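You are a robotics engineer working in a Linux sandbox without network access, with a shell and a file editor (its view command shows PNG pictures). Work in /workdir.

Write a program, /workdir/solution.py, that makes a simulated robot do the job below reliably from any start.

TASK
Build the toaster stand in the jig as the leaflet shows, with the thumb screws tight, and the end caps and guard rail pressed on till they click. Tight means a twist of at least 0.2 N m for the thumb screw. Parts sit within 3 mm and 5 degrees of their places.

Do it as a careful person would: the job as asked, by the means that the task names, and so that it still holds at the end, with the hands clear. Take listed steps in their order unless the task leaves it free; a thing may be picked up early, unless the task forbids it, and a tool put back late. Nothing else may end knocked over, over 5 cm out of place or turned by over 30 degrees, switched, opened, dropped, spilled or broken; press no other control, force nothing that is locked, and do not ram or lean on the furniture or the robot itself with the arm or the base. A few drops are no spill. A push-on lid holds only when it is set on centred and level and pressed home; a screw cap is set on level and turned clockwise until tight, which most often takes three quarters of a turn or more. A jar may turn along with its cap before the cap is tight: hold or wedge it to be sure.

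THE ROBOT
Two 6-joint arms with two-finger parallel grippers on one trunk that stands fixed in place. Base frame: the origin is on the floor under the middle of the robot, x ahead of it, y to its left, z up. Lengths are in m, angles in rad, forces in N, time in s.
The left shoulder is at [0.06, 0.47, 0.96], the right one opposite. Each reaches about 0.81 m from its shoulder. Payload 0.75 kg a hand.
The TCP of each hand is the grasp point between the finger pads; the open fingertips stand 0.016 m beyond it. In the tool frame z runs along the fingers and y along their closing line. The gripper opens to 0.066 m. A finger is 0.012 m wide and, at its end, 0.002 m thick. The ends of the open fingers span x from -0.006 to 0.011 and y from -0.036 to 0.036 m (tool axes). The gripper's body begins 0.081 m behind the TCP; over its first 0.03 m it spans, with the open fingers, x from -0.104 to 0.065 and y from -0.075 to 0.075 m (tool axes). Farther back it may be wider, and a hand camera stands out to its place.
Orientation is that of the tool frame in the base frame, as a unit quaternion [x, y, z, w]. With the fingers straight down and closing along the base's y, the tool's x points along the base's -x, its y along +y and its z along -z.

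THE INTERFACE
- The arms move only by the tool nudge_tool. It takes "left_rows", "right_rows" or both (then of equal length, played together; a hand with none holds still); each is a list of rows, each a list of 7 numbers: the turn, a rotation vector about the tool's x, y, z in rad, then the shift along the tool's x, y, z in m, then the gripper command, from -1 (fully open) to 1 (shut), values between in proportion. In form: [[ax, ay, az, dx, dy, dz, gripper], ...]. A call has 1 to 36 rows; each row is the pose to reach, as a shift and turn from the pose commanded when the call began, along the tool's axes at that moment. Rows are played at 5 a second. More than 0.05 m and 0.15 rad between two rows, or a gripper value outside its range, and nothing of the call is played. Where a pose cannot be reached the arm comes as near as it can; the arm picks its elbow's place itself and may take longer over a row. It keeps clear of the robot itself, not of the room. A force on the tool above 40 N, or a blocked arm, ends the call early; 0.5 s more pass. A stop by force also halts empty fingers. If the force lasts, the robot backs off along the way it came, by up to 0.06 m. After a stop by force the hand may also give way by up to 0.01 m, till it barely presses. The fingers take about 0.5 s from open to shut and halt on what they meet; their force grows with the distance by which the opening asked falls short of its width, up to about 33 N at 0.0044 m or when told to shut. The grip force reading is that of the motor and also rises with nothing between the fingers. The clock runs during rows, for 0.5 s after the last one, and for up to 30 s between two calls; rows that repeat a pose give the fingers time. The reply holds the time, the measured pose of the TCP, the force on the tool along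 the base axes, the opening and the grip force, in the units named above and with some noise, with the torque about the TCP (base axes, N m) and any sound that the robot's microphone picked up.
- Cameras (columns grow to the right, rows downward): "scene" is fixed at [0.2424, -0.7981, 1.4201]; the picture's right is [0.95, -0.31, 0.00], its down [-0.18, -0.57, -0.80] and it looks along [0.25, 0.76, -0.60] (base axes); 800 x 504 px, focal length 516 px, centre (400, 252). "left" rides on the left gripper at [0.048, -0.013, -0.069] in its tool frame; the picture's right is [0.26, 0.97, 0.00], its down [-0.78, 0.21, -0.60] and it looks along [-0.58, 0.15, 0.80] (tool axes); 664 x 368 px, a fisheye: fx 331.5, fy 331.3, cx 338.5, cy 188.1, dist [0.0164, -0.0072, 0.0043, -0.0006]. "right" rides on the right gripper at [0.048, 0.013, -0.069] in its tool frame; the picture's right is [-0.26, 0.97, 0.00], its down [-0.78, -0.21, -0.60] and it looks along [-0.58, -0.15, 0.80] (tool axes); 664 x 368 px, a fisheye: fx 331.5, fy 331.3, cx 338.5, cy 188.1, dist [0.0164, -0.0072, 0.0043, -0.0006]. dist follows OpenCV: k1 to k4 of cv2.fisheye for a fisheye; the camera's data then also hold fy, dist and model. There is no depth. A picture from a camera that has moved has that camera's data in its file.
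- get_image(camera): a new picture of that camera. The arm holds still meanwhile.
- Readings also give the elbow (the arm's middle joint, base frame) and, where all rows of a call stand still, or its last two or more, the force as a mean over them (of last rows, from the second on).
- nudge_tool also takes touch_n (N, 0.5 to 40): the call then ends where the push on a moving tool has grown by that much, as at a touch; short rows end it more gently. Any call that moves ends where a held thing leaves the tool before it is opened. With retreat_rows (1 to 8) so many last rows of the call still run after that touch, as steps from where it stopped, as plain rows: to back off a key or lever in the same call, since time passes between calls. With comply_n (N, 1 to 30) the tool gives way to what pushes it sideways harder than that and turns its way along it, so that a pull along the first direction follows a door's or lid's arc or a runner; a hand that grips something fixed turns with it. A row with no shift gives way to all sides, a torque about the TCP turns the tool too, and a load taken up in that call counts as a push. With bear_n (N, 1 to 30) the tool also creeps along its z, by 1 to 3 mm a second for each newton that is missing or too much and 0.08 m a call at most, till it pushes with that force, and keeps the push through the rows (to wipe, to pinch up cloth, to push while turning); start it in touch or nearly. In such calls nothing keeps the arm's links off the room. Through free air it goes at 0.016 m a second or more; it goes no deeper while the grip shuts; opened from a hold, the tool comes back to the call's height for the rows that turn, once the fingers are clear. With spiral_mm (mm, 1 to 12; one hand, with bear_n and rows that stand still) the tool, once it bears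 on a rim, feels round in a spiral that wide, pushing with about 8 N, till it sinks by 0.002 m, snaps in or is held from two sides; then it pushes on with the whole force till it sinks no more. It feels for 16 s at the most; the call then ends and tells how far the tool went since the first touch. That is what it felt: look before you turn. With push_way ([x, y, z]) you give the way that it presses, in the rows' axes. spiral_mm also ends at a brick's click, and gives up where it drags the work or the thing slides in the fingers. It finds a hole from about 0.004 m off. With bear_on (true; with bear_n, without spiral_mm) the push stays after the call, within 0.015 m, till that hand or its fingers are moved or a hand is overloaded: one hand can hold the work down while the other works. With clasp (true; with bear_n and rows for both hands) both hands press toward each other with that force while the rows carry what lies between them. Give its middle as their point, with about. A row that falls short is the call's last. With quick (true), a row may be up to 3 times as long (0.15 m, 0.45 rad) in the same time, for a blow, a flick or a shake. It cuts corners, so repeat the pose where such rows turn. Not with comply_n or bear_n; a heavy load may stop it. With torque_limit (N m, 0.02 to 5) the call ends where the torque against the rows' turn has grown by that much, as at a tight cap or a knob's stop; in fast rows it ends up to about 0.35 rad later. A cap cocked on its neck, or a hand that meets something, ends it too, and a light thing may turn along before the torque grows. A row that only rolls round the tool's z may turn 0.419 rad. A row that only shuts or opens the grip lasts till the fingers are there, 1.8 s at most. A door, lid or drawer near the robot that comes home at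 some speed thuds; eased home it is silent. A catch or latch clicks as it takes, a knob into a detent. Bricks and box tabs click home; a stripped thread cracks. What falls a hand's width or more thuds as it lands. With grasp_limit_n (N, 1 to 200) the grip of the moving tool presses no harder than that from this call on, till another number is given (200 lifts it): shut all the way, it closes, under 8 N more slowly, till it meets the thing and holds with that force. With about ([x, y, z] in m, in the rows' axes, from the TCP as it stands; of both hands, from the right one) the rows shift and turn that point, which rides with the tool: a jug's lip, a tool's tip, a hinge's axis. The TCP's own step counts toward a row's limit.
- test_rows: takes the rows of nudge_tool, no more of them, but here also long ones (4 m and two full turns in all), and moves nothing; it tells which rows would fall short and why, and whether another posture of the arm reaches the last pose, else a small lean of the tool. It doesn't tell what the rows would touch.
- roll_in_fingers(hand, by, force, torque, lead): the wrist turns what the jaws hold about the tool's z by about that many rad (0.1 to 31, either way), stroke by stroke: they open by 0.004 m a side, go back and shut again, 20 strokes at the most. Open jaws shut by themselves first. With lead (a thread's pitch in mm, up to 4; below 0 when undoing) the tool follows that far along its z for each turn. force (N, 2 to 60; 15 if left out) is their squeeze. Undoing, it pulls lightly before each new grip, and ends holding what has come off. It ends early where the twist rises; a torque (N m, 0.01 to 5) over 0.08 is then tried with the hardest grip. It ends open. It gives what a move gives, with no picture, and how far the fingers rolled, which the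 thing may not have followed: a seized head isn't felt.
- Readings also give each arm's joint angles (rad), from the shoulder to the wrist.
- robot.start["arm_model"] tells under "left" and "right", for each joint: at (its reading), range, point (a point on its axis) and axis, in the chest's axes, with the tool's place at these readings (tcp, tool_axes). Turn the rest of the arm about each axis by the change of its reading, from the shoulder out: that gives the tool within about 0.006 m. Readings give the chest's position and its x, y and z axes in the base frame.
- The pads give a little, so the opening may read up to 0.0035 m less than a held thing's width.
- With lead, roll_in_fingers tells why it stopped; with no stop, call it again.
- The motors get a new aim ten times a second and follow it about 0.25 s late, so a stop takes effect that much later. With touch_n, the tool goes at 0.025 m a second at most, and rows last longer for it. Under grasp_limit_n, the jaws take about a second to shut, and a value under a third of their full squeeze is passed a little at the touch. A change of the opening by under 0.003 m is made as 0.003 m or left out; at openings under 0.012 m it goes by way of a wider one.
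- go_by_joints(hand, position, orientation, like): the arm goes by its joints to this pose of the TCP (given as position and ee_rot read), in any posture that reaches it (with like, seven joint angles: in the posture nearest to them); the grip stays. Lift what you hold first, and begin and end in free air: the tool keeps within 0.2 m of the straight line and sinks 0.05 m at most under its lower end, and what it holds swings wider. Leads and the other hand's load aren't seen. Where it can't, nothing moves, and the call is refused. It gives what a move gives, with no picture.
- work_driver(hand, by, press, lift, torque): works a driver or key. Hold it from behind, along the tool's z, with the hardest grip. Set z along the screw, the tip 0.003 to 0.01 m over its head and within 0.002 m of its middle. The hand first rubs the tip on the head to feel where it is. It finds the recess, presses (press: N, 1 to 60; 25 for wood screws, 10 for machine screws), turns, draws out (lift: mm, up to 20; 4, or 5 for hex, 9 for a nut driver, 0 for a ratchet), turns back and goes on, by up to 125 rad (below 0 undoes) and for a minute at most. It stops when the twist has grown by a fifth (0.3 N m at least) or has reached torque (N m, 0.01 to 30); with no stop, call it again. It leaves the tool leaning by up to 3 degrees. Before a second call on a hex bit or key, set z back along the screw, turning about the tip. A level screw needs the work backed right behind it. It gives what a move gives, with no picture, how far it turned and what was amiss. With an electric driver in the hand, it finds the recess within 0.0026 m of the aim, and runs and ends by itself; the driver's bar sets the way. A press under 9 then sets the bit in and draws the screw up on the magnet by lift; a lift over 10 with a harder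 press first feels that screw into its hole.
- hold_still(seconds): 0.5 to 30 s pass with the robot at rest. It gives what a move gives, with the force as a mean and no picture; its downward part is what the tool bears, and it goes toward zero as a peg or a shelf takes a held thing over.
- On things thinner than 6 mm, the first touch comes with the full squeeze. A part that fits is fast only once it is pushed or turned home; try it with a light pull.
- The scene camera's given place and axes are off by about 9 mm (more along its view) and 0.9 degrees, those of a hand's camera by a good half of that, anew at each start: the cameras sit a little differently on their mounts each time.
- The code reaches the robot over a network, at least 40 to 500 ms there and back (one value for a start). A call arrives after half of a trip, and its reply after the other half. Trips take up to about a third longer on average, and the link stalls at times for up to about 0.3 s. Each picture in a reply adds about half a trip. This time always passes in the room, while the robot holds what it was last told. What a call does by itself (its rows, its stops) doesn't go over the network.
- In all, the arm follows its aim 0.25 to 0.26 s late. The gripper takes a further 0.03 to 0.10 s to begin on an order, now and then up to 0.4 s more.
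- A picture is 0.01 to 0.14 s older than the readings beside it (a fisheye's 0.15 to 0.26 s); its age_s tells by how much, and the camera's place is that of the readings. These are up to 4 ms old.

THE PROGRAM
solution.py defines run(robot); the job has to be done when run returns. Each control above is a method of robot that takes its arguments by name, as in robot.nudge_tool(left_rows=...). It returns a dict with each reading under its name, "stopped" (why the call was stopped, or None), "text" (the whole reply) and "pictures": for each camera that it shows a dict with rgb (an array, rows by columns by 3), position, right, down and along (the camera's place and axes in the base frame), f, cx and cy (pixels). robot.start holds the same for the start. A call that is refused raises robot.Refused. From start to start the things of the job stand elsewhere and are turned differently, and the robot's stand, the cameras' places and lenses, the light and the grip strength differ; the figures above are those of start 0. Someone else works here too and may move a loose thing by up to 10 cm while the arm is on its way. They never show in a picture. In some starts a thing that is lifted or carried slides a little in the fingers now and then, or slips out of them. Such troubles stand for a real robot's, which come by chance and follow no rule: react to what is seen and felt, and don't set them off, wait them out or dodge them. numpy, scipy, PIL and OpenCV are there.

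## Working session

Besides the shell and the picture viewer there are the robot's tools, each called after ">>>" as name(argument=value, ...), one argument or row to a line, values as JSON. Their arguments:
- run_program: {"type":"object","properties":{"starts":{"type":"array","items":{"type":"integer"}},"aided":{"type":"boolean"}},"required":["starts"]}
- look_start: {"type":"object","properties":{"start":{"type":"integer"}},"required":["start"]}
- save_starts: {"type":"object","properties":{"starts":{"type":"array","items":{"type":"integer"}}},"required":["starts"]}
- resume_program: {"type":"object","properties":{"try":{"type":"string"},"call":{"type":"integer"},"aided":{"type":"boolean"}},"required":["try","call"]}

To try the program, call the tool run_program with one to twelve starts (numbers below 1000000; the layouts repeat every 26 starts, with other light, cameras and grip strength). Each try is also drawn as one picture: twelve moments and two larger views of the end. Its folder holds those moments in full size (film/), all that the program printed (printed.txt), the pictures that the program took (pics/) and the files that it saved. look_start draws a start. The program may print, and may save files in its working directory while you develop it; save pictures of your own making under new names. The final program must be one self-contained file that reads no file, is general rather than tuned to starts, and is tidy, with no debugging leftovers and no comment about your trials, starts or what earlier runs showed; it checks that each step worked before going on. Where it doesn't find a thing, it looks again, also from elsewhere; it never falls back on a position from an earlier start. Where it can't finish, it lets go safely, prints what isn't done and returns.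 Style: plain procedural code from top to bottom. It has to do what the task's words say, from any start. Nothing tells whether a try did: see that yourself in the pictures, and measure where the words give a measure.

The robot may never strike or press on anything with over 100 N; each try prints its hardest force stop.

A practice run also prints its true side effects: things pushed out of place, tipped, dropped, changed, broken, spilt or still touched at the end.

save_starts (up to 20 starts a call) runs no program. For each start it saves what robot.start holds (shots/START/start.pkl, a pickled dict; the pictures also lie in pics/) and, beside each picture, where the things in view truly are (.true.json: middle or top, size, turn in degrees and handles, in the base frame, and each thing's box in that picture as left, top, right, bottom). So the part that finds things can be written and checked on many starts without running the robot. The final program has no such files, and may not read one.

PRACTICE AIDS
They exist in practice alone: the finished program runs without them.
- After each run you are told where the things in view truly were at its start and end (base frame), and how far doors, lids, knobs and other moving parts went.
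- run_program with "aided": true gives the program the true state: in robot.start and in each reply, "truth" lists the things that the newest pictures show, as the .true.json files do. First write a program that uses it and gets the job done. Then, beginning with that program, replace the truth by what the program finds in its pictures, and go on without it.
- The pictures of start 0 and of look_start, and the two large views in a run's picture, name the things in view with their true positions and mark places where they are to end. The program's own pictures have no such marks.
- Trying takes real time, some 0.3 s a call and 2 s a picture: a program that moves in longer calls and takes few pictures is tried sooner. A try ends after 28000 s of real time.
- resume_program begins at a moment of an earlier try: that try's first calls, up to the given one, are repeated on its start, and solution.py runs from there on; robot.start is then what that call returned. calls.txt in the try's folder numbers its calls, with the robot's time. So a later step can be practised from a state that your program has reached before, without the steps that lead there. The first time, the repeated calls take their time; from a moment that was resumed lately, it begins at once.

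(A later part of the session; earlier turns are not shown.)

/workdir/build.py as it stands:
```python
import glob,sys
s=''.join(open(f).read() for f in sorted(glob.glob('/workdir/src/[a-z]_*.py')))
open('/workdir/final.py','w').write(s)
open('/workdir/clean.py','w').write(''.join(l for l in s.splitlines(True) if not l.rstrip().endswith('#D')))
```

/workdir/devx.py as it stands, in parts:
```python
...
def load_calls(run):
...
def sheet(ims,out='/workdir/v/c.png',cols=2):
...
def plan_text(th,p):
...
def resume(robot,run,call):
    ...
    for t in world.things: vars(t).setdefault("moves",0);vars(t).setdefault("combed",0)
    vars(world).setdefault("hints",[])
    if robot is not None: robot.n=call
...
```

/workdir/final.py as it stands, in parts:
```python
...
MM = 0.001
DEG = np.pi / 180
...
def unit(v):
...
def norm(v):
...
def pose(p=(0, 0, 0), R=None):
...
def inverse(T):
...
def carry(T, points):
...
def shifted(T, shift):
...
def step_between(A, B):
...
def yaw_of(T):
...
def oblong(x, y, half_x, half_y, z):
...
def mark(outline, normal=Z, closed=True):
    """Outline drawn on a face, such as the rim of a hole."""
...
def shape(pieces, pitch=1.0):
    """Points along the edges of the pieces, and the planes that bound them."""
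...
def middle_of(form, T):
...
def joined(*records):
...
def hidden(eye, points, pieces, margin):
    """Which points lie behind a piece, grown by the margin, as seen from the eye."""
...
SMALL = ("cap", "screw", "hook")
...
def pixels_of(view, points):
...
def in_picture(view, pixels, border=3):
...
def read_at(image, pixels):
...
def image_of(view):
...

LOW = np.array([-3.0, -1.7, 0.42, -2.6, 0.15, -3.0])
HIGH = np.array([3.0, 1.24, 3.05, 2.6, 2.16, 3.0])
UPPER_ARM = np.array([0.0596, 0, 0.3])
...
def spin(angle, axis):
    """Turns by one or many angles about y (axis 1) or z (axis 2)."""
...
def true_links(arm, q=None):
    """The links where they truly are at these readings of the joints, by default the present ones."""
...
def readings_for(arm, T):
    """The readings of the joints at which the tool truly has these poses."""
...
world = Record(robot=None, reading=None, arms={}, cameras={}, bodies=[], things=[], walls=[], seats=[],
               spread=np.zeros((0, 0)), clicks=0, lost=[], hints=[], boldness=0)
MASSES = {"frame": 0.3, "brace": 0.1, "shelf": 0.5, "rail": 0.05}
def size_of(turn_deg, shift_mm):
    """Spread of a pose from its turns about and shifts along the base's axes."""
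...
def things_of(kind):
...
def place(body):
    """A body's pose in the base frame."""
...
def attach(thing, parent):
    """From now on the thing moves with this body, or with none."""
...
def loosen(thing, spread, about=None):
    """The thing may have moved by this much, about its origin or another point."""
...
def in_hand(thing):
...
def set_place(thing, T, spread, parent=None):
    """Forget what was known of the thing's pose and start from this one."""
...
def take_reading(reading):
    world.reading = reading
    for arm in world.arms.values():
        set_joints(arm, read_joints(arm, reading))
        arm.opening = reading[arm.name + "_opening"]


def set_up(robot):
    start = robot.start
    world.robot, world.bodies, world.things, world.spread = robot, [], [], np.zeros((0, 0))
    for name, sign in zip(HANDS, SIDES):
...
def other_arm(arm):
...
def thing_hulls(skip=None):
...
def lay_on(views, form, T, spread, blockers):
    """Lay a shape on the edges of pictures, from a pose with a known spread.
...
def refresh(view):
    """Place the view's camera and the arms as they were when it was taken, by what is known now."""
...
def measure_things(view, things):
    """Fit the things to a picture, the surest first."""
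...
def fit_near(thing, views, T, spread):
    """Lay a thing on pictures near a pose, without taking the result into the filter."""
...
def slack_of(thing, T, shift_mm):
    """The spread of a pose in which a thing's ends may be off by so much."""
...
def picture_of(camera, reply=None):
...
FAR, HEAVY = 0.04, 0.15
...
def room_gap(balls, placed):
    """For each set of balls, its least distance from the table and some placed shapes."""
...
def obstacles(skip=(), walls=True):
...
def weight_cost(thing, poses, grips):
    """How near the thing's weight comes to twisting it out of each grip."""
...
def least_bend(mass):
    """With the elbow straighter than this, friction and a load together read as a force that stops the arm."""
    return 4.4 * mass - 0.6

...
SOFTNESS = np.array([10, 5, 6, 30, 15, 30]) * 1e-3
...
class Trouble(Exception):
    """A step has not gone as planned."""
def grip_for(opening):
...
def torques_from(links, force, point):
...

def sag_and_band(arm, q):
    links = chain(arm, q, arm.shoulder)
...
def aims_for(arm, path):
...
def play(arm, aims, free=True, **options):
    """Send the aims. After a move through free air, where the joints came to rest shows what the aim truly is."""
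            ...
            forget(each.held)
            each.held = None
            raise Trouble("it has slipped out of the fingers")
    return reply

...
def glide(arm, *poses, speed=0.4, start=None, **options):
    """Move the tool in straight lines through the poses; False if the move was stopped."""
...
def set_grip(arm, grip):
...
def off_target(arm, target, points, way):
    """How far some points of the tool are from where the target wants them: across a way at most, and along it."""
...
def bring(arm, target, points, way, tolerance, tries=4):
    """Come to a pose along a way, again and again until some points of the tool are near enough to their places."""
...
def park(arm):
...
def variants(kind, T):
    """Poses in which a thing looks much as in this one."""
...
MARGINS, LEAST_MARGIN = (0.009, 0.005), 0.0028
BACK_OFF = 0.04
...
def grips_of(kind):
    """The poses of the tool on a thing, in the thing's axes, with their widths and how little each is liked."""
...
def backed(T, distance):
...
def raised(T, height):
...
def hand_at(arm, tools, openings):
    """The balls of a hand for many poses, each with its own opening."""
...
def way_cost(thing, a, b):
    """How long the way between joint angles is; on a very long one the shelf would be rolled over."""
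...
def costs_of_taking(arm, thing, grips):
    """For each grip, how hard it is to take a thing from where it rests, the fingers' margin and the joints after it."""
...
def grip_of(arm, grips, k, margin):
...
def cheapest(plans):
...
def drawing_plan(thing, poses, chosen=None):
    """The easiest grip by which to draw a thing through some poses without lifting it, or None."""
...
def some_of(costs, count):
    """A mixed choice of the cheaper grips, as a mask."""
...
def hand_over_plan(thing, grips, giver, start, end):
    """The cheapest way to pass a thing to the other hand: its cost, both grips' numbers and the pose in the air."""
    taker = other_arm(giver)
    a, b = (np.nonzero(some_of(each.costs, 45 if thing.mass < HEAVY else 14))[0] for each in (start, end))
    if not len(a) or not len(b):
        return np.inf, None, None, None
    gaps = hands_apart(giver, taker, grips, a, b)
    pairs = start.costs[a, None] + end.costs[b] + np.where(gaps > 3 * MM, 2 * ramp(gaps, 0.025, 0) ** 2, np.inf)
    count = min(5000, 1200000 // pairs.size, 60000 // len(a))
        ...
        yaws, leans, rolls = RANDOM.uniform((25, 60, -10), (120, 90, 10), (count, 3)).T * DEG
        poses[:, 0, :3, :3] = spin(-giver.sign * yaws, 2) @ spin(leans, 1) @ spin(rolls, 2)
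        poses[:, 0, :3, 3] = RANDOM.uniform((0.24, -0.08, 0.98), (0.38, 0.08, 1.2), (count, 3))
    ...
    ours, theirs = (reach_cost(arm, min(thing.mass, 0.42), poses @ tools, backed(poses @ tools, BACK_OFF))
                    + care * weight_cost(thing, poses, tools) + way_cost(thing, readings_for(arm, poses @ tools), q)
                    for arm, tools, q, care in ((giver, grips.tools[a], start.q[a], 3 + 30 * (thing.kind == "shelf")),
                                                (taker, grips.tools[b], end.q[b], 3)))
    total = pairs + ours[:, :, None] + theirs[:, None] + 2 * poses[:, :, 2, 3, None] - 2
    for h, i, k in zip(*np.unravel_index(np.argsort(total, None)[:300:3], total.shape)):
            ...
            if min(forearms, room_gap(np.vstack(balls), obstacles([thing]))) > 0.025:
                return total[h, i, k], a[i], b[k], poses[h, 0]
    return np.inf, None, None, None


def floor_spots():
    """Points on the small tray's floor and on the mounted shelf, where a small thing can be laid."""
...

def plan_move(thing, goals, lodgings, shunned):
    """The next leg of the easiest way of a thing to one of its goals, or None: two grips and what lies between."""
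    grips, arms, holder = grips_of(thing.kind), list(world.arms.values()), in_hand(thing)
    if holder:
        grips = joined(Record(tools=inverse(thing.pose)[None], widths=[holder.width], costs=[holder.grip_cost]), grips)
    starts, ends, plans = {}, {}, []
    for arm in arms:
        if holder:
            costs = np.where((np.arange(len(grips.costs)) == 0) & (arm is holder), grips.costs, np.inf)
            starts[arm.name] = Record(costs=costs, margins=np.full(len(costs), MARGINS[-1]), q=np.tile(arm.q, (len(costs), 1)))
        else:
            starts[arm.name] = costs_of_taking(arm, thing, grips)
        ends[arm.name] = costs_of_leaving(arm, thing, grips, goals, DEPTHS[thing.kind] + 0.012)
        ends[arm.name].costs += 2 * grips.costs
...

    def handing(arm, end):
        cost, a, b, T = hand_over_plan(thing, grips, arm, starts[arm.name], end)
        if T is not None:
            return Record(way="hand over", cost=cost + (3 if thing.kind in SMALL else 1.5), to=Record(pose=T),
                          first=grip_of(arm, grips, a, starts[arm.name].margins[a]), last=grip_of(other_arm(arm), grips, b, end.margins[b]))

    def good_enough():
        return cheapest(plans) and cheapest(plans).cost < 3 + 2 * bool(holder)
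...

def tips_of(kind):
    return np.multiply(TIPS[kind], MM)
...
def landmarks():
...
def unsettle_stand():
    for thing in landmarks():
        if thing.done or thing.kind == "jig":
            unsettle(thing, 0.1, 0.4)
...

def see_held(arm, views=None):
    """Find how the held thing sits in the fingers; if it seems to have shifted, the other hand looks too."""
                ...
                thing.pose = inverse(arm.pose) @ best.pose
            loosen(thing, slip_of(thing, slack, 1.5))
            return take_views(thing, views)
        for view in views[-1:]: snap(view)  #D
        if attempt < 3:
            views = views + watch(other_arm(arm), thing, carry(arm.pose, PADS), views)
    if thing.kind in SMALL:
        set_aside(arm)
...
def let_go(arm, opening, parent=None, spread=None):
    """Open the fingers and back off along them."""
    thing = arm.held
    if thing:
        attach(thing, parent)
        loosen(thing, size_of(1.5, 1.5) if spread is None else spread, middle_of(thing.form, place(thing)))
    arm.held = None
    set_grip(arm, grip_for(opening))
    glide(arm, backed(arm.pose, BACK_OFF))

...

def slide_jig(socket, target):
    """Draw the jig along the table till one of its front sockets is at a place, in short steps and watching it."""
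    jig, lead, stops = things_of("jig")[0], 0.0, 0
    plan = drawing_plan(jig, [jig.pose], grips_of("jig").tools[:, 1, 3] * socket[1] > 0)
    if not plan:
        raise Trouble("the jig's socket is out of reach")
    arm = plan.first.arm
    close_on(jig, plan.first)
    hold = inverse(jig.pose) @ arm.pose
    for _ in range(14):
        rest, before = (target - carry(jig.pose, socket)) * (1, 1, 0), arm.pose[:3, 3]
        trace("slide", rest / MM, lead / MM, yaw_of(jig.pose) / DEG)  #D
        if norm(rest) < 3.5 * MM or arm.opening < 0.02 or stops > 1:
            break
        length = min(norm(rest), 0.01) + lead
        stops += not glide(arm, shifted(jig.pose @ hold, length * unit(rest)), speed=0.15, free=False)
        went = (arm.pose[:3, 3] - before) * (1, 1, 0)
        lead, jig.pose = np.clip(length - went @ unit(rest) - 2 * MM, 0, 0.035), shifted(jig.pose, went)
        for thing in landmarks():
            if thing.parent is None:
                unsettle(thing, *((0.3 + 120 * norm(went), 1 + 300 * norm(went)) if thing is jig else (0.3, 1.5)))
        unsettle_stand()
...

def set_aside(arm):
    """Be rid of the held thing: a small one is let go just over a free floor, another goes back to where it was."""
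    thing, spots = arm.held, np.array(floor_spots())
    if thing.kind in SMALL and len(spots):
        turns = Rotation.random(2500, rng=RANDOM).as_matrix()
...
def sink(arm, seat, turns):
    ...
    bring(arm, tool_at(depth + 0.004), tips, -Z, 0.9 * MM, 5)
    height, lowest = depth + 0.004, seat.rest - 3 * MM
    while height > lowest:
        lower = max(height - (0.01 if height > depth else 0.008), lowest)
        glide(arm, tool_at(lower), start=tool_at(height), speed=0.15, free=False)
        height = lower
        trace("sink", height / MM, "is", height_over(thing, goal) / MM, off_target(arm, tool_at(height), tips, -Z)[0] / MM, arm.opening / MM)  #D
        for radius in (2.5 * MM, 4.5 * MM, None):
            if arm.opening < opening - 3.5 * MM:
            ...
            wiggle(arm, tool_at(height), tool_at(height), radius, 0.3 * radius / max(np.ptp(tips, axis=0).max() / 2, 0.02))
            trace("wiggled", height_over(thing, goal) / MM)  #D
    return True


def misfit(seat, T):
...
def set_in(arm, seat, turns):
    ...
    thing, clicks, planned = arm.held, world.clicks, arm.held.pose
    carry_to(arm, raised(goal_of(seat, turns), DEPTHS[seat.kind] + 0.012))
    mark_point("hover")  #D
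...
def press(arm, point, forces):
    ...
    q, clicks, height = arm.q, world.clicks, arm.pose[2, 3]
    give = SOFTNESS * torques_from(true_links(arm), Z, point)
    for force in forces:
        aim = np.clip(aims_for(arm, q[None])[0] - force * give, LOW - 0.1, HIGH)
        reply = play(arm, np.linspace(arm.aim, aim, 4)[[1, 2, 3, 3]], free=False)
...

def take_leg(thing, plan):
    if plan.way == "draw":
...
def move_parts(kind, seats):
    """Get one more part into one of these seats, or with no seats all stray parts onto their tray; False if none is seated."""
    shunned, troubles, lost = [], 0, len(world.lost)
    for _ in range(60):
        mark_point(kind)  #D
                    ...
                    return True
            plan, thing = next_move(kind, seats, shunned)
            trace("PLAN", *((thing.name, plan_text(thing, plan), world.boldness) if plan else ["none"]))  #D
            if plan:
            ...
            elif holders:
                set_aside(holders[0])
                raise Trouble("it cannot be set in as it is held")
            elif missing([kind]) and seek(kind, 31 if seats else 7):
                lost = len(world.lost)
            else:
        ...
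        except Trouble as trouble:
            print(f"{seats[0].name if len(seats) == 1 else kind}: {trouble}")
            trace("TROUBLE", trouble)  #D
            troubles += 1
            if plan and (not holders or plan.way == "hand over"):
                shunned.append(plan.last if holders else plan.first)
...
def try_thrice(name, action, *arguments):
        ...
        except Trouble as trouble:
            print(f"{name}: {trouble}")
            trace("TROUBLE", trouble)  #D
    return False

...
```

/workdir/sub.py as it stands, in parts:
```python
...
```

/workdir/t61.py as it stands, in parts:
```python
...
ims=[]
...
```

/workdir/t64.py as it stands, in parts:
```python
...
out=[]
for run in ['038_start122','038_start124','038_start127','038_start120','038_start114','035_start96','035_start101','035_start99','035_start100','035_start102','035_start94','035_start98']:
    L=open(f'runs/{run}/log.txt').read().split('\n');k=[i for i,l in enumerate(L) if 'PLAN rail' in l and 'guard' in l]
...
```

View /workdir/v/c.png

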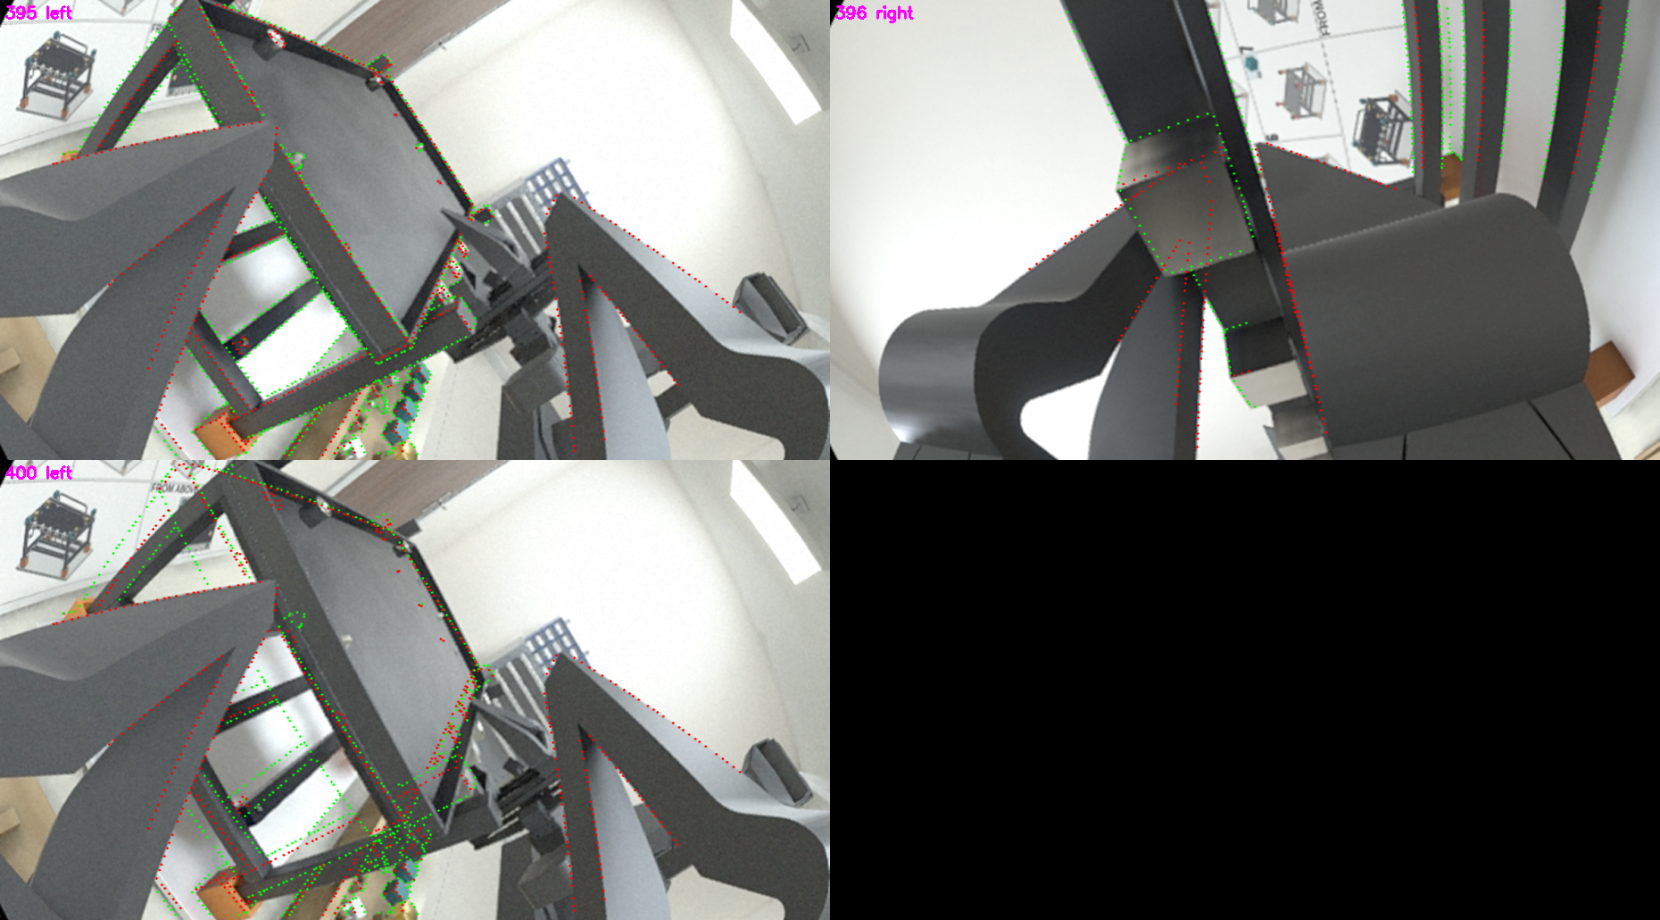

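```bash
cd /workdir; cat t60.py; for r in "038_start120 390 400" "038_start122 322 334" "038_start129 318 330"; do python t60.py $r right | cut -c1-170; done
```

```text
import sys
exec(open('/workdir/final.py').read());exec(open('/workdir/devx.py').read())
C=load_calls(sys.argv[1]);a,b=int(sys.argv[2]),int(sys.argv[3]);h=sys.argv[4]
for i in range(a,b+1):
    k,kw,r=C[i]
    if k=='get_image' or h+'_rows' not in kw: continue
    print(i,len(kw[h+'_rows']),'p',np.round(np.array(r[h+'_position'])*1000,1),'F',r[h+'_force'],'T',r[h+'_wrist_torque'],'q',np.round(np.delete(r[h+'_joint angles'],2),2),'op %.1f'%(r[h+'_opening']*1000),'last',np.round(np.array(kw[h+'_rows'][-1][:6])*[57,57,57,1e3,1e3,1e3],1), notes(r)[1:3] if '-n' in sys.argv else '')
390 5 p [ 533.1 -260.6  960.1] F [3.1, 0.8, 4.0] T [0.35, 0.09, 0.18] q [ 0.6   0.36  2.18 -2.55  0.99  1.31] op 13.2 last [-0.4  0.  -0.7  2.   1.9  0.2] 
391 5 p [ 532.6 -260.8  958.7] F [3.1, 2.4, 1.5] T [0.39, -0.28, -0.28] q [ 0.59  0.36  2.18 -2.56  0.98  1.31] op 13.2 last [-0.3 -0.1 -0.  -0.2  0.9 -0.3] 
392 4 p [ 531.3 -258.2  948.9] F [2.2, 0.2, 4.7] T [0.09, 0.54, 0.0] q [ 0.6   0.39  2.18 -2.57  1.    1.31] op 13.2 last [ 0.  -0.3  0.1 -2.3 10.  -0.1] 
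393 4 p [ 531.9 -259.   943.7] F [-4.1, -1.7, 5.7] T [0.21, 0.87, 0.0] q [ 0.6   0.41  2.18 -2.58  1.02  1.34] op 13.2 last [0.5 0.1 0.3 0.7 4.5 3.1] 
394 3 p [ 531.9 -258.9  943.8] F [-4.1, -4.1, 6.2] T [0.04, 0.79, 0.22] q [ 0.6   0.41  2.18 -2.58  1.03  1.34] op 13.2 last [-0.  -0.2  0.  -1.9  1.2 -0.6] 
397 3 p [ 531.9 -259.5  943.6] F [-0.6, -2.5, -0.8] T [0.26, 0.34, 0.27] q [ 0.6   0.41  2.18 -2.58  1.03  1.34] op 13.2 last [ 0.4 -0.  -0.2 -0.  -3.9 -0.6] 
398 1 p [ 530.8 -255.5  944.8] F [-2.8, -0.4, 3.2] T [0.03, 0.28, -0.04] q [ 0.6   0.41  2.18 -2.59  1.03  1.32] op 36.2 last [-0.  0. -0. -0.  0. -0.] 
399 5 p [ 493.6 -262.9  938.7] F [30.5, 12.1, -14.1] T [-0.2, 0.39, 0.15] q [ 0.65  0.35  2.31 -2.54  1.07  1.28] op 36.2 last [ -1.7  -0.4  -1.8  -0.5   2.6 -46.2] 
322 3 p [477.8 -78.  931.5] F [-3.3, -3.5, 3.4] T [-0.27, 0.85, 0.08] q [ 0.98  0.58  1.86 -2.23  0.98  1.1 ] op 14.1 last [-0.4  0.3 -0.4  3.9  4.3 -0.5] 
325 3 p [477.8 -77.9 931.5] F [-2.2, -1.6, 1.9] T [-0.19, 0.51, -0.02] q [ 0.98  0.58  1.86 -2.23  0.98  1.1 ] op 14.1 last [ 0.3 -0.1  0.  -1.2 -2.9 -0.7] 
326 1 p [477.8 -77.4 933.1] F [-1.7, -2.0, 1.6] T [-0.07, 0.28, 0.04] q [ 0.98  0.58  1.86 -2.24  0.98  1.1 ] op 35.7 last [ 0. -0. -0. -0.  0.  0.] 
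327 5 p [439.3 -90.3 931.5] F [5.8, 8.8, -7.4] T [-0.04, 0.19, 0.24] q [ 1.05  0.51  1.99 -2.19  1.04  1.13] op 35.7 last [ -0.7   0.1   0.6   1.8  -0.9 -43.4] 
330 35 p [323.5  47.6 824.3] F [-1.5, -0.9, 3.7] T [-0.15, 0.04, 0.12] q [ 0.92  0.8   1.25  0.7   0.93 -1.39] op 42.9 last [ -88.1  -27.9   17.7 -150.8  139.6  -62.8] 
332 4 p [320.   58.2 806.3] F [-6.3, -11.1, 3.2] T [-0.17, 0.11, 0.2] q [ 0.93  0.84  1.25  0.77  0.88 -1.47] op 42.9 last [ 0.9 -2.9 -1.1 -4.1 -2.7 19.8] 
334 4 p [315.9  68.8 790.4] F [-8.5, -11.4, 4.6] T [-0.15, 0.14, 0.23] q [ 0.94  0.89  1.24  0.82  0.84 -1.5 ] op 42.9 last [ 0.5 -1.2  0.   0.3 -0.5 19.6] 
318 5 p [489.9 -93.4 947.4] F [0.3, 1.5, -1.9] T [-0.08, 0.36, -0.28] q [ 0.96  0.53  1.85 -2.15  0.94  0.94] op 13.5 last [ 0.2  0.2  0.7  2.1 -1.5  1.3] 
319 5 p [488.4 -91.7 948.8] F [1.0, 2.0, -0.2] T [-0.19, 0.72, -0.08] q [ 0.96  0.53  1.85 -2.16  0.94  0.95] op 13.5 last [ 0.3 -0.2  0.4 -2.5 -1.1 -1.4] 
320 5 p [488.3 -92.9 948.7] F [-0.4, 0.6, -0.1] T [-0.16, 0.57, 0.02] q [ 0.96  0.52  1.85 -2.15  0.94  0.95] op 13.5 last [-0.   0.4  0.2  2.8 -0.5  1.6] 
321 4 p [489.6 -93.3 939.7] F [-3.3, -3.6, 0.2] T [-0.14, 0.54, -0.08] q [ 0.96  0.55  1.85 -2.17  0.96  0.97] op 13.5 last [ 0.4 -0.   0.2 -0.7  7.9  2.2] 
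322 4 p [489.8 -91.1 935.7] F [-4.1, -5.3, 2.6] T [-0.03, 0.46, -0.07] q [ 0.96  0.56  1.85 -2.18  0.96  1.  ] op 13.5 last [ 0.4 -0.3  0.3 -3.4  5.2  0.7] 
323 3 p [489.8 -91.  935.1] F [0.6, 0.3, 2.7] T [-0.1, 0.82, 0.0] q [ 0.96  0.57  1.85 -2.19  0.97  1.  ] op 13.5 last [-0.4  0.3 -0.4  3.8  4.8 -0.4] 
326 3 p [489.8 -91.1 935.1] F [-2.2, -2.9, 0.5] T [-0.06, 0.35, -0.03] q [ 0.96  0.57  1.85 -2.19  0.98  1.  ] op 13.5 last [ 0.3 -0.2  0.2 -0.9 -2.8 -0.3] 
327 1 p [490.1 -91.1 937.4] F [-2.9, -4.2, 2.0] T [0.05, 0.02, -0.07] q [ 0.96  0.57  1.85 -2.2   0.99  1.  ] op 36.4 last [-0. -0. -0.  0.  0.  0.] 
328 5 p [ 450.9 -103.4  937.3] F [6.0, 9.0, -8.4] T [-0.09, 0.11, 0.21] q [ 1.02  0.49  1.99 -2.15  1.04  1.03] op 36.4 last [ -0.5   0.1   0.4   3.6  -1.5 -43.3] 
```

```bash
cd /workdir; python t61.py 038_start120 382 396 409
```

```text
(no output)
```

View /workdir/v/c.png

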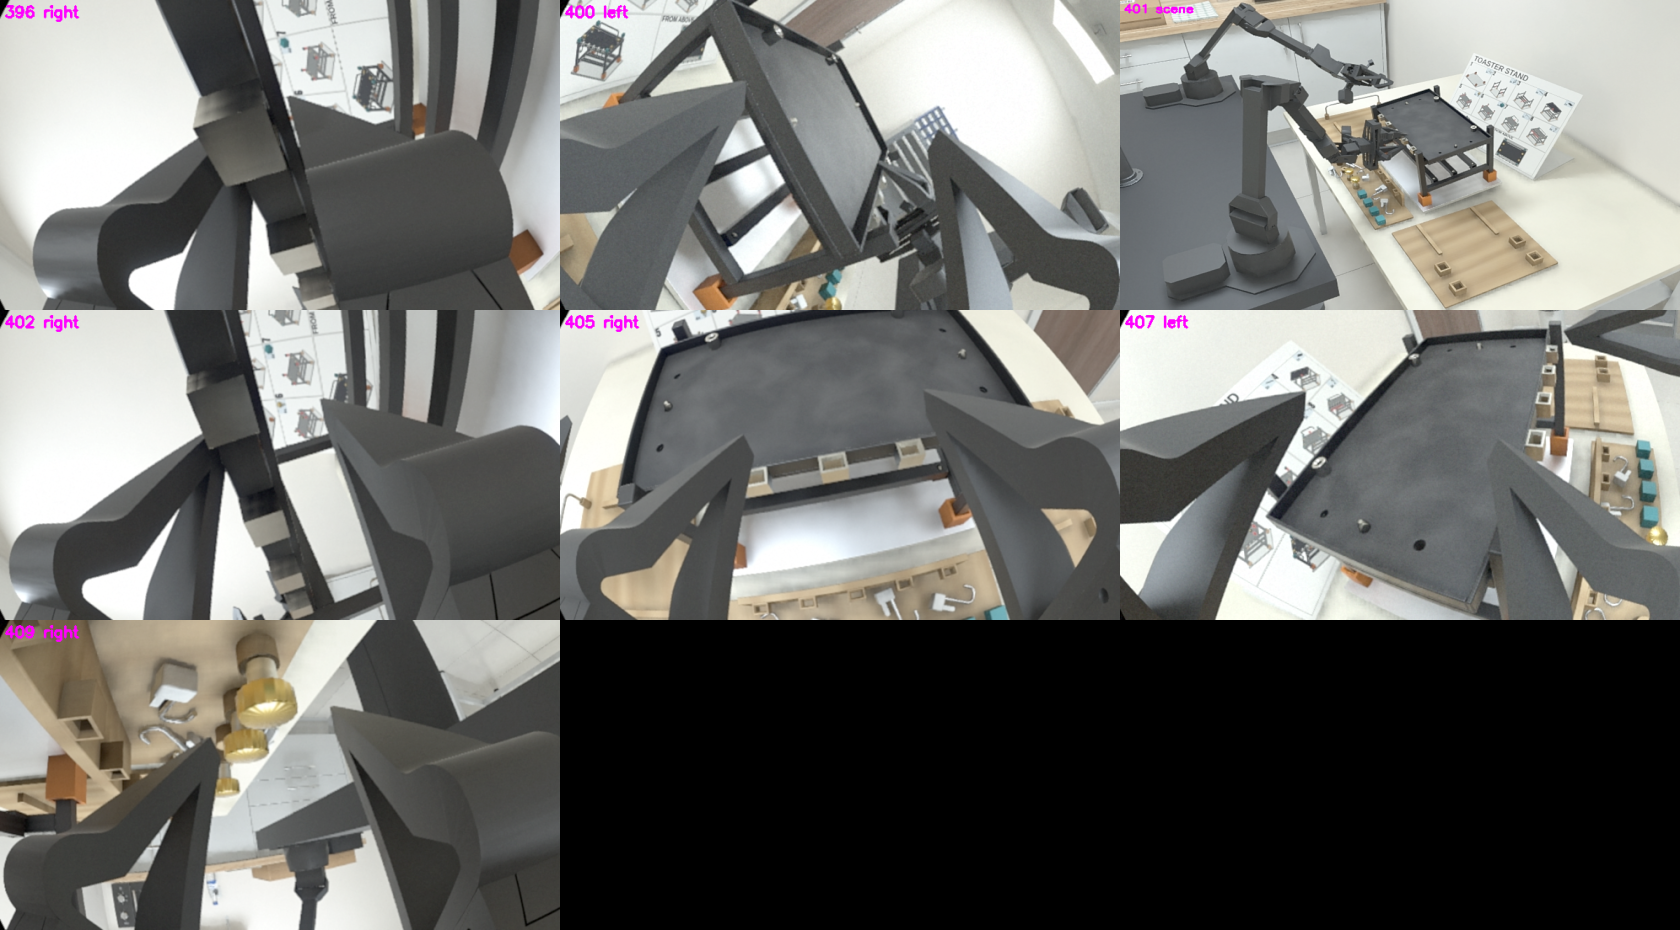

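```bash
cd /workdir; cp -r src src_bak10; cat > e7.py <<'E'
exec(open('sub.py').read())
# wider release
sub('l_hands','''    """Open the fingers and back off along them."""
    thing = arm.held
    if thing:
        attach(thing, parent)
        loosen(thing, size_of(1.5, 1.5) if spread is None else spread, middle_of(thing.form, place(thing)))
    arm.held = None
    set_grip(arm, grip_for(opening))
''','''    """Open the fingers, wider where there is room, and back off along them."""
    thing, way = arm.held, np.array([backed(arm.pose, share * BACK_OFF) for share in (0, 0.5, 1)])
    if room_gap(hand_at(arm, way, np.full(3, opening + 0.02)), obstacles([thing])).min() > 8 * MM:
        opening += 0.02
    if thing:
        attach(thing, parent)
        loosen(thing, size_of(1.5, 1.5) if spread is None else spread, middle_of(thing.form, place(thing)))
    arm.held = None
    set_grip(arm, grip_for(opening))
''')
sub('g_move','''            each.held = None
            raise Trouble("it has slipped out of the fingers")''','''            each.held = None
            let_go(each, each.width + 2 * MARGINS[-1])
            raise Trouble("it has slipped out of the fingers")''')
# cap mouth
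sub('l_hands','''def see_held(arm, views=None):''','''def see_mouth(cap, views):
    """A cap looks much alike from all sides; turn it over if the pictures show its mouth elsewhere."""
    options = [fit_near(cap, views, T, slack_of(cap, T, 1)) for T in (place(cap), *variants("cap", place(cap)))]
    best = max(options, key=lambda option: option.merit)
    trace("mouth", np.array([option.merit for option in options]), best.fit)  #D
    if best.merit > options[0].merit + 6 and best.fit > max(options[0].fit - 0.04, 0.7):
        set_place(cap, best.pose, slack_of(cap, best.pose, 1), cap.parent)
        take_views(cap, views)


def see_held(arm, views=None):''')
sub('l_hands','''            loosen(thing, slip_of(thing, slack, 1.5))
            return take_views(thing, views)
''','''            loosen(thing, slip_of(thing, slack, 1.5))
            take_views(thing, views)
            if thing.kind == "cap":
                see_mouth(thing, views)
            return
''')
# shelf
sub('d_arms','0.42, -2.6, 0.15','0.42, -2.85, 0.15');sub('d_arms','3.05, 2.6, 2.16','3.05, 2.85, 2.16')
sub('f_plan','return 4.4 * mass - 0.6','return 4.4 * mass - 0.6 - 0.1 * world.boldness')
sub('k_seats','''def tips_of(kind):''','''def hover_of(kind):
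    """How high over its seat a part is first brought; the shelf's far side may droop."""
    return DEPTHS[kind] + (0.04 if kind == "shelf" else 0.012)


def tips_of(kind):''')
sub('j_grasp','grips, goals, DEPTHS[thing.kind] + 0.012)','grips, goals, hover_of(thing.kind))')
sub('l_hands','raised(goal_of(seat, turns), DEPTHS[seat.kind] + 0.012))','raised(goal_of(seat, turns), hover_of(seat.kind)))')
sub('l_hands','''    height, lowest = depth + 0.004, seat.rest - 3 * MM
    while height > lowest:
        lower = max(height - (0.01 if height > depth else 0.008), lowest)
        glide(arm, tool_at(lower), start=tool_at(height), speed=0.15, free=False)
        height = lower
''','''    height, lowest = depth + 0.004, seat.rest - 3 * MM
    while height > lowest:
        lower = max(height - (0.01 if height > depth else 0.008), lowest)
        if not glide(arm, tool_at(lower), start=tool_at(height), speed=0.15, free=False):
            return False
        height = lower
''')
sub('l_hands','''            trace("wiggled", height_over(thing, goal) / MM)  #D
''','''            trace("wiggled", height_over(thing, goal) / MM)  #D
        if thing.kind == "shelf" and height > 0.012 and off_target(arm, tool_at(height), tips, -Z)[0] > 1.8 * MM:
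            bring(arm, tool_at(height), tips, -Z, 1.5 * MM, 2)
''')
sub('j_grasp','''    taker = other_arm(giver)
    a, b = (np.nonzero(some_of(each.costs, 45 if thing.mass < HEAVY else 14))[0] for each in (start, end))
    if not len(a) or not len(b):
        return np.inf, None, None, None
''','''    taker = other_arm(giver)
    a, b = (np.nonzero(some_of(each.costs, 45 if thing.mass < HEAVY else 14))[0] for each in (start, end))
    if not len(a) or not len(b):
        return np.inf, None, None, None
    by_pocket = thing.kind == "shelf" and (giver if grips.widths[a].min() < 16 * MM else taker)
''')
sub('j_grasp','spin(-giver.sign * yaws, 2)','spin(-by_pocket.sign * yaws, 2)')
cut('j_grasp','''                    + care * weight_cost(thing, poses, tools)''','''    total = pairs + ours''','''                    + (33 if arm is by_pocket else 3) * weight_cost(thing, poses, tools)
                    + way_cost(thing, readings_for(arm, poses @ tools), q)
                    for arm, tools, q in ((giver, grips.tools[a], start.q[a]), (taker, grips.tools[b], end.q[b])))
''')
sub('j_grasp','''def plan_move(thing, goals, lodgings, shunned):
    """The next leg of the easiest way of a thing to one of its goals, or None: two grips and what lies between."""
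    grips, arms, holder = grips_of(thing.kind), list(world.arms.values()), in_hand(thing)
    if holder:
        grips = joined(Record(tools=inverse(thing.pose)[None], widths=[holder.width], costs=[holder.grip_cost]), grips)
    starts, ends, plans = {}, {}, []
    for arm in arms:
        if holder:
            costs = np.where((np.arange(len(grips.costs)) == 0) & (arm is holder), grips.costs, np.inf)
            starts[arm.name] = Record(costs=costs, margins=np.full(len(costs), MARGINS[-1]), q=np.tile(arm.q, (len(costs), 1)))
        else:
            starts[arm.name] = costs_of_taking(arm, thing, grips)
''','''def grips_with_own(arm):
    """The grips on a held thing, the present one first."""
    return joined(Record(tools=inverse(arm.held.pose)[None], widths=[arm.width], costs=[arm.grip_cost]), grips_of(arm.held.kind))


def costs_in_place(arm, grips, chosen):
    return Record(costs=np.where(chosen, grips.costs, np.inf), margins=np.full(len(chosen), MARGINS[-1]), q=np.tile(arm.q, (len(chosen), 1)))


def plan_move(thing, goals, lodgings, shunned):
    """The next leg of the easiest way of a thing to one of its goals, or None: two grips and what lies between."""
    arms, holder = list(world.arms.values()), in_hand(thing)
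    grips, starts, ends, plans = grips_with_own(holder) if holder else grips_of(thing.kind), {}, {}, []
    for arm in arms:
        own = (np.arange(len(grips.costs)) == 0) & (arm is holder)
        starts[arm.name] = costs_in_place(arm, grips, own) if holder else costs_of_taking(arm, thing, grips)
''')
cut('j_grasp','''    def handing(arm, end):''','''    def good_enough''','''    def handing(arm, end):
        return hand_over_plan(thing, grips, arm, starts[arm.name], end)

''')
sub('j_grasp','''    """The cheapest way to pass a thing to the other hand: its cost, both grips' numbers and the pose in the air."""''','''    """The cheapest way to pass a thing to the other hand, or None: both grips and the pose in the air."""''')
sub('j_grasp','''    if not len(a) or not len(b):
        return np.inf, None, None, None
''','''    if not len(a) or not len(b):
        return None
''')
sub('j_grasp','''                return total[h, i, k], a[i], b[k], poses[h, 0]
    return np.inf, None, None, None
''','''                return Record(way="hand over", cost=total[h, i, k] + (3 if thing.kind in SMALL else 1.5), to=Record(pose=poses[h, 0]),
                              first=grip_of(giver, grips, a[i], start.margins[a[i]]), last=grip_of(taker, grips, b[k], end.margins[b[k]]))
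    return None
''')
sub('l_hands','''def set_aside(arm):
    """Be rid of the held thing: a small one is let go just over a free floor, another goes back to where it was."""
    thing, spots = arm.held, np.array(floor_spots())
''','''def hand_back(arm):
    """Pass the shelf to the other hand, which takes it by a pocket."""
    grips = grips_with_own(arm)
    start, end = costs_in_place(arm, grips, np.arange(len(grips.costs)) == 0), costs_in_place(other_arm(arm), grips, grips.widths < 16 * MM)
    plan = cheapest(hand_over_plan(arm.held, grips, arm, start, end) for _ in range(3))
    if not plan:
        raise Trouble("the other hand cannot take it")
    trace("PLAN back", plan_text(arm.held, plan))  #D
    pass_over(arm.held, plan)


def set_aside(arm):
    """Be rid of the held thing: a small one is let go just over a free floor, another goes back the way it came."""
    thing, spots = arm.held, np.array(floor_spots())
    if thing.kind == "shelf" and arm.width > 16 * MM:
        return hand_back(arm)
''')
# give up a grip that does not work
sub('z_job','''    shunned, troubles, lost = [], 0, len(world.lost)
''','''    shunned, troubles, in_vain, lost = [], 0, 0, len(world.lost)
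''')
sub('z_job','''            plan, thing = next_move(kind, seats, shunned)
''','''            in_vain *= bool(holders)
            plan, thing = next_move(kind, seats, shunned) if in_vain < (3 if kind in SMALL else 5) else (None, None)
''')
sub('z_job','''                set_aside(holders[0])
                raise Trouble("it cannot be set in as it is held")
''','''                set_aside(holders[0])
                in_vain = -1
                raise Trouble("it cannot be set in as it is held")
''')
sub('z_job','''            print(f"{seats[0].name if len(seats) == 1 else kind}: {trouble}")
            trace("TROUBLE", trouble)  #D
            troubles += 1
''','''            tell(seats[0].name if len(seats) == 1 else kind, trouble)
            troubles, in_vain = troubles + 1, in_vain + 1
''')
sub('z_job','''            print(f"{name}: {trouble}")
            trace("TROUBLE", trouble)  #D
''','''            tell(name, trouble)
''')
sub('z_job','''def take_leg(thing, plan):''','''def tell(name, trouble):
    """Print what has gone wrong with a part, but each thing only once."""
    trace("TROUBLE", trouble)  #D
    if (line := f"{name}: {trouble}") not in world.told:
        world.told.append(line)
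        print(line)


def take_leg(thing, plan):''')
sub('z_job','''    for arm in world.arms.values():
        try:
            if arm.held:
                set_aside(arm)
            park(arm)
        except Trouble as trouble:
            print(f"{arm.name} hand: {trouble}")
''','''    for arm in [*world.arms.values()] * 2:
        try:
            if arm.held:
                set_aside(arm)
            park(arm)
        except Trouble as trouble:
            tell(f"{arm.name} hand", trouble)
''')
sub('e_world','hints=[], boldness=0','hints=[], told=[], boldness=0')
# slide by force
cut('l_hands','''def slide_jig(socket, target):''','''        for thing in landmarks():
            if thing.parent is None:''','''def slide_jig(socket, target):
    """Draw the jig along the table till one of its front sockets is at a place, in short steps and watching it."""
    jig, pull, stops = things_of("jig")[0], np.zeros(3), 0
    plan = drawing_plan(jig, [jig.pose], grips_of("jig").tools[:, 1, 3] * socket[1] > 0)
    if not plan:
        raise Trouble("the jig's socket is out of reach")
    arm = plan.first.arm
    close_on(jig, plan.first)
    hold = inverse(jig.pose) @ arm.pose
    for _ in range(20):
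        rest, before = (target - carry(jig.pose, socket)) * (1, 1, 0), arm.pose[:3, 3]
        trace("slide", rest / MM, pull, yaw_of(jig.pose) / DEG, np.array(world.reading[arm.name + "_force"]))  #D
        if norm(rest) < 3.5 * MM or arm.opening < 0.02 or stops > 1:
            break
        step = min(norm(rest), 0.007) * unit(rest)
        aim = aims_for(arm, readings_for(arm, [shifted(jig.pose @ hold, step)]))[0] + give_under(arm, pull, carry(arm.pose, PADS))
        stops += bool(play(arm, np.linspace(arm.aim, aim, 5)[[1, 2, 3, 4, 4]], free=False)["stopped"])
        went = (arm.pose[:3, 3] - before) * (1, 1, 0)
        pull, jig.pose = pull + 450 * (step - went), shifted(jig.pose, went)
        pull *= min(1, 24 / max(norm(pull), 1))
''')
sub('g_move','''def sag_and_band(arm, q):''','''def give_under(arm, force, point):
    """How far the aims must lie beyond the joints for the hand to put a force on a point."""
    return SOFTNESS * torques_from(true_links(arm), force, point)


def sag_and_band(arm, q):''')
sub('m_fasten','''    give = SOFTNESS * torques_from(true_links(arm), Z, point)
''','''    give = give_under(arm, -Z, point)
''')
sub('m_fasten','[0] - force * give','[0] + force * give')
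E
python e7.py && sed -i 's/    vars(world).setdefault("hints",\[\])/    vars(world).setdefault("hints",[]);vars(world).setdefault("told",[])/' devx.py && python build.py && python chk.py | grep -v '^unused '; grep -n "def joined" -A4 src/a_base.py
cat > t83.py <<'E'
exec(open('/workdir/final.py').read());exec(open('/workdir/devx.py').read())
def trace(*a):
    if a[0] in('mouth','held'): print(' '.join(map(_f,a)))
def snap(v): return ''
import glob,re
for run in ('038_start129','038_start120','038_start122','038_start116'):
    L=open(f'runs/{run}/log.txt').read().split('\n');C=load_calls(run)
    cks=[int(l.split()[0]) for i,l in enumerate(L) if 'CK hover' in l and any('PLAN cap' in m for m in L[i-3:i])][:7]
    for ck in cks:
        resume(None,run,ck);arm=[a for a in world.arms.values() if a.held][0];V=[]
        for i in range(ck+1,ck+9):
            k,kw,r=C[i]
            if k=='get_image':
                v=picture_of(kw['camera'],r);measure_things(v,landmarks());V.append(v)
                if len(V)==2: break
            else: take_reading(r)
        print(run,ck,end=' ');P=arm.held.pose.copy();see_held(arm,V);print('   turned %.0f'%(norm(step_between(P,arm.held.pose)[:3])/DEG))
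E
python t83.py 2>&1 | paste - - - | cut -c1-190
```

```text
3469 lines; long: 32 101
230:def joined(*records):
231-    return Record(**{name: np.concatenate([getattr(record, name) for record in records]) for name in vars(records[0])})
232-
233-
234-def crossings(eye, rays, length, pieces, margin):
038_start129 782 held 0.83 114.0 [-0.3 5.6 -1.1 0.1 -1.0 1.4] op 20.8	mouth [47.5 40.1 43.3 46.0 40.2 63.6] 0.75	   turned 2
038_start129 814 held 0.86 136.0 [0.7 0.6 -0.2 -0.1 0.7 0.4] op 20.8	mouth [60.7 18.9 13.1 28.0 32.4 67.3] 0.78	   turned 0
038_start129 841 held 0.76 85.0 [-0.1 1.9 -0.3 -0.2 0.4 0.4] op 20.8	mouth [30.3 11.4 4.8 9.6 10.0 32.2] 0.79	   turned 2
038_start129 874 held 0.80 153.0 [-0.1 1.2 -0.1 -0.5 -0.6 0.5] op 20.8	mouth [71.6 55.7 55.1 43.2 48.5 83.5] 0.78	   turned 1
038_start129 922 held 0.89 136.0 [0.3 -1.7 0.2 1.2 0.4 0.1] op 20.8	mouth [64.6 43.5 38.4 32.4 29.5 75.2] 0.81	   turned 1
038_start129 952 held 0.86 144.0 [-1.5 -0.5 -1.5 0.8 1.3 0.6] op 20.8	mouth [55.5 41.4 40.7 25.6 25.5 75.2] 0.84	   turned 178
038_start129 977 held 0.86 136.0 [-1.9 -0.3 -1.6 0.8 1.8 0.7] op 20.8	mouth [56.5 38.0 32.7 35.0 33.4 71.2] 0.82	   turned 1
038_start120 1164 held 0.77 113.0 [-0.7 -0.5 -0.3 -0.5 -0.4 1.3] op 20.8	mouth [44.3 31.5 33.2 39.5 35.0 42.5] 0.79	   turned 0
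038_start120 1199 held 0.86 116.0 [0.2 0.0 -0.1 -0.3 -0.2 -0.0] op 29.5	mouth [55.7 18.0 15.4 13.3 15.1 61.5] 0.86	   turned 1
038_start120 1226 held 0.90 146.0 [-0.8 3.5 -0.1 -0.6 -0.7 1.1] op 20.8	mouth [75.2 49.3 39.6 41.4 42.5 81.5] 0.79	   turned 3
038_start120 1254 held 0.75 109.0 [-0.1 6.2 0.0 -0.7 -0.5 2.9] op 20.8	mouth [25.6 44.7 34.7 21.1 19.7 50.1] 0.68	   turned 2
038_start122 771 held 0.77 82.0 [-0.0 0.8 -0.0 0.3 -0.3 0.2] op 20.5	mouth [38.1 35.5 28.9 21.1 23.4 47.2] 0.73	   turned 1
038_start122 802 held 0.88 149.0 [0.3 -0.0 0.5 -0.3 0.1 -0.0] op 20.5	mouth [74.6 52.1 51.2 46.2 44.4 83.7] 0.77	   turned 0
038_start122 832 held 0.79 97.0 [-0.1 2.5 0.0 -0.1 0.2 0.0] op 20.9	mouth [37.9 0.9 15.6 3.2 6.1 37.0] 0.79	   turned 0
038_start122 859 held 0.92 135.0 [0.0 -0.6 0.3 0.3 -0.1 0.4] op 20.5	mouth [72.5 27.7 34.5 41.4 32.2 83.0] 0.83	   turned 0
038_start122 886 held 0.67 146.0 [0.2 0.3 0.0 0.3 0.1 0.0] op 20.5	mouth [37.4 40.0 48.4 37.2 39.2 71.2] 0.71	   turned 180
038_start116 1138 held 0.80 74.0 [-0.6 1.5 -0.3 -0.5 -0.3 1.1] op 20.8	mouth [32.6 36.6 40.7 30.5 30.6 35.8] 0.68	   turned 1
```

```bash
cd /workdir; cat > t84.py <<'E'
exec(open('/workdir/final.py').read());exec(open('/workdir/devx.py').read())
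def trace(*a): pass
def snap(v): return ''
def see_mouth(c,v): pass
import glob,re
tiles=[]
def faces(cap,view):
    out=[];T=place(cap);g=np.linspace(-8.6,8.6,24)*MM;grid=np.stack(np.meshgrid(g,g),-1).reshape(-1,2)
    for P in (T,variants('cap',T)[-1]):
        pts=carry(P,np.pad(grid,((0,0),(0,1))));eye=view.pose[:3,3]
        c=-P[:3,2]@unit(eye-P[:3,3])
        px=pixels_of(view,pts);ok=in_picture(view,px)&~hidden(eye,pts,joined(view.hulls,thing_hulls(cap)),1*MM)
        if c<.15 or ok.mean()<.4: out.append(None);continue
        col=read_at(image_of(view),px);v=col[ok,1]
        ar=c*(17*MM/norm(eye-P[:3,3])*view.focal[0])**2*ok.mean()
        s=(np.percentile(v,90)-np.percentile(v,10))/np.median(v)
        out.append((s,c,ar))
        im=cv2.resize((255*(col/255)**.7*(.5+.5*ok[:,None])).reshape(24,24,3)[:,:,::-1].astype(np.uint8),(96,96));cv2.putText(im,'%s%.2f'%('M' if P is T else 'T',s),(2,12),0,.45,(255,0,255),1);cv2.putText(im,'%.2f %d'%(c,ar),(2,90),0,.4,(0,0,255),1);tiles.append(im)
    return out
for run in ('038_start129','038_start120','038_start122','038_start116','038_start124','038_start127','038_start114'):
    L=open(f'runs/{run}/log.txt').read().split('\n');C=load_calls(run)
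    cks=[int(l.split()[0]) for i,l in enumerate(L) if 'CK hover' in l and any('PLAN cap' in m for m in L[i-3:i])][:6]
    for ck in cks:
        resume(None,run,ck);arm=[a for a in world.arms.values() if a.held][0];V=[]
        for i in range(ck+1,ck+9):
            k,kw,r=C[i]
            if k=='get_image':
                v=picture_of(kw['camera'],r);measure_things(v,landmarks());V.append(v)
                if len(V)==2: break
            else: take_reading(r)
        try: see_held(arm,V)
        except Exception: continue
        for v in V: refresh(v);faces(arm.held,v)
    cks=[int(l.split()[0]) for i,l in enumerate(L) if 'CK cap' in l and 'view' in L[i-1]][:8]
    for ck in cks:
        resume(None,run,ck);arm=[a for a in world.arms.values() if a.held]
        if arm and C[ck][0]=='get_image': faces(arm[0].held,picture_of(C[ck][1]['camera'],C[ck][2]))
sheet(tiles,cols=16)
E
python t84.py 2>&1 | tail -3
```

```text
(no output)
```

View /workdir/v/c.png

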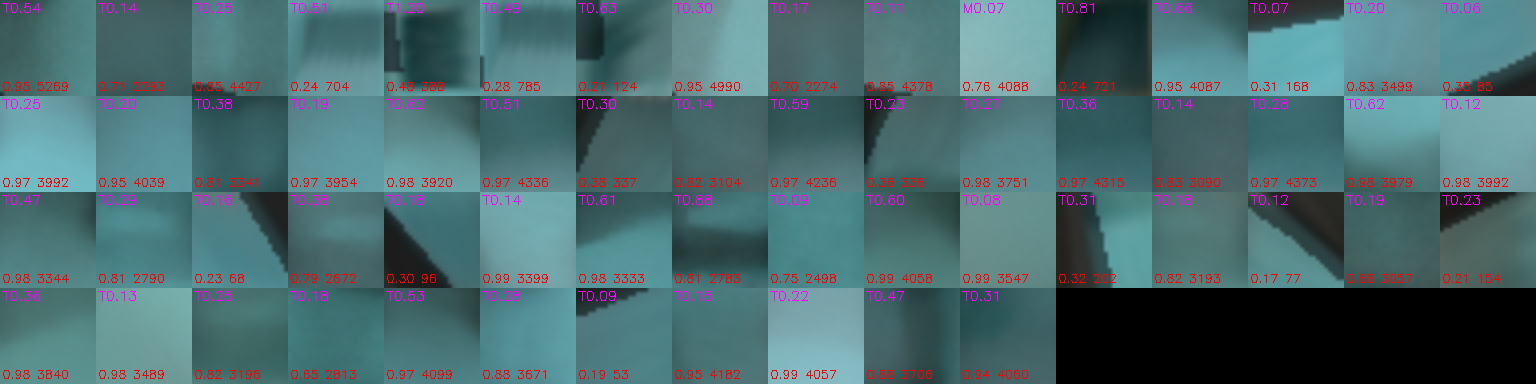

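```bash
cd /workdir; cat > e8.py <<'E'
s=open('t84.py').read()
s=s.replace("        out.append((s,c,ar))\n","        s,n=lay_on([view],MOUTH,P,size_of(.5,.35),thing_hulls(cap))[2:];s2=lay_on([view],MOUTH2,P,size_of(.5,.35),thing_hulls(cap))[2];ar=n;c=s2\n")
s=s.replace("tiles=[]","tiles=[];MOUTH=shape([mark(oblong(0,0,8,8,0),-Z)],0.8);MOUTH2=shape([mark(oblong(0,0,9.4,9.4,0),-Z)],0.8)").replace("-8.6,8.6","-10.9,10.9")
open('t85.py','w').write(s)
E
python e8.py; python t85.py | tail -3
```

```text
(no output)
```

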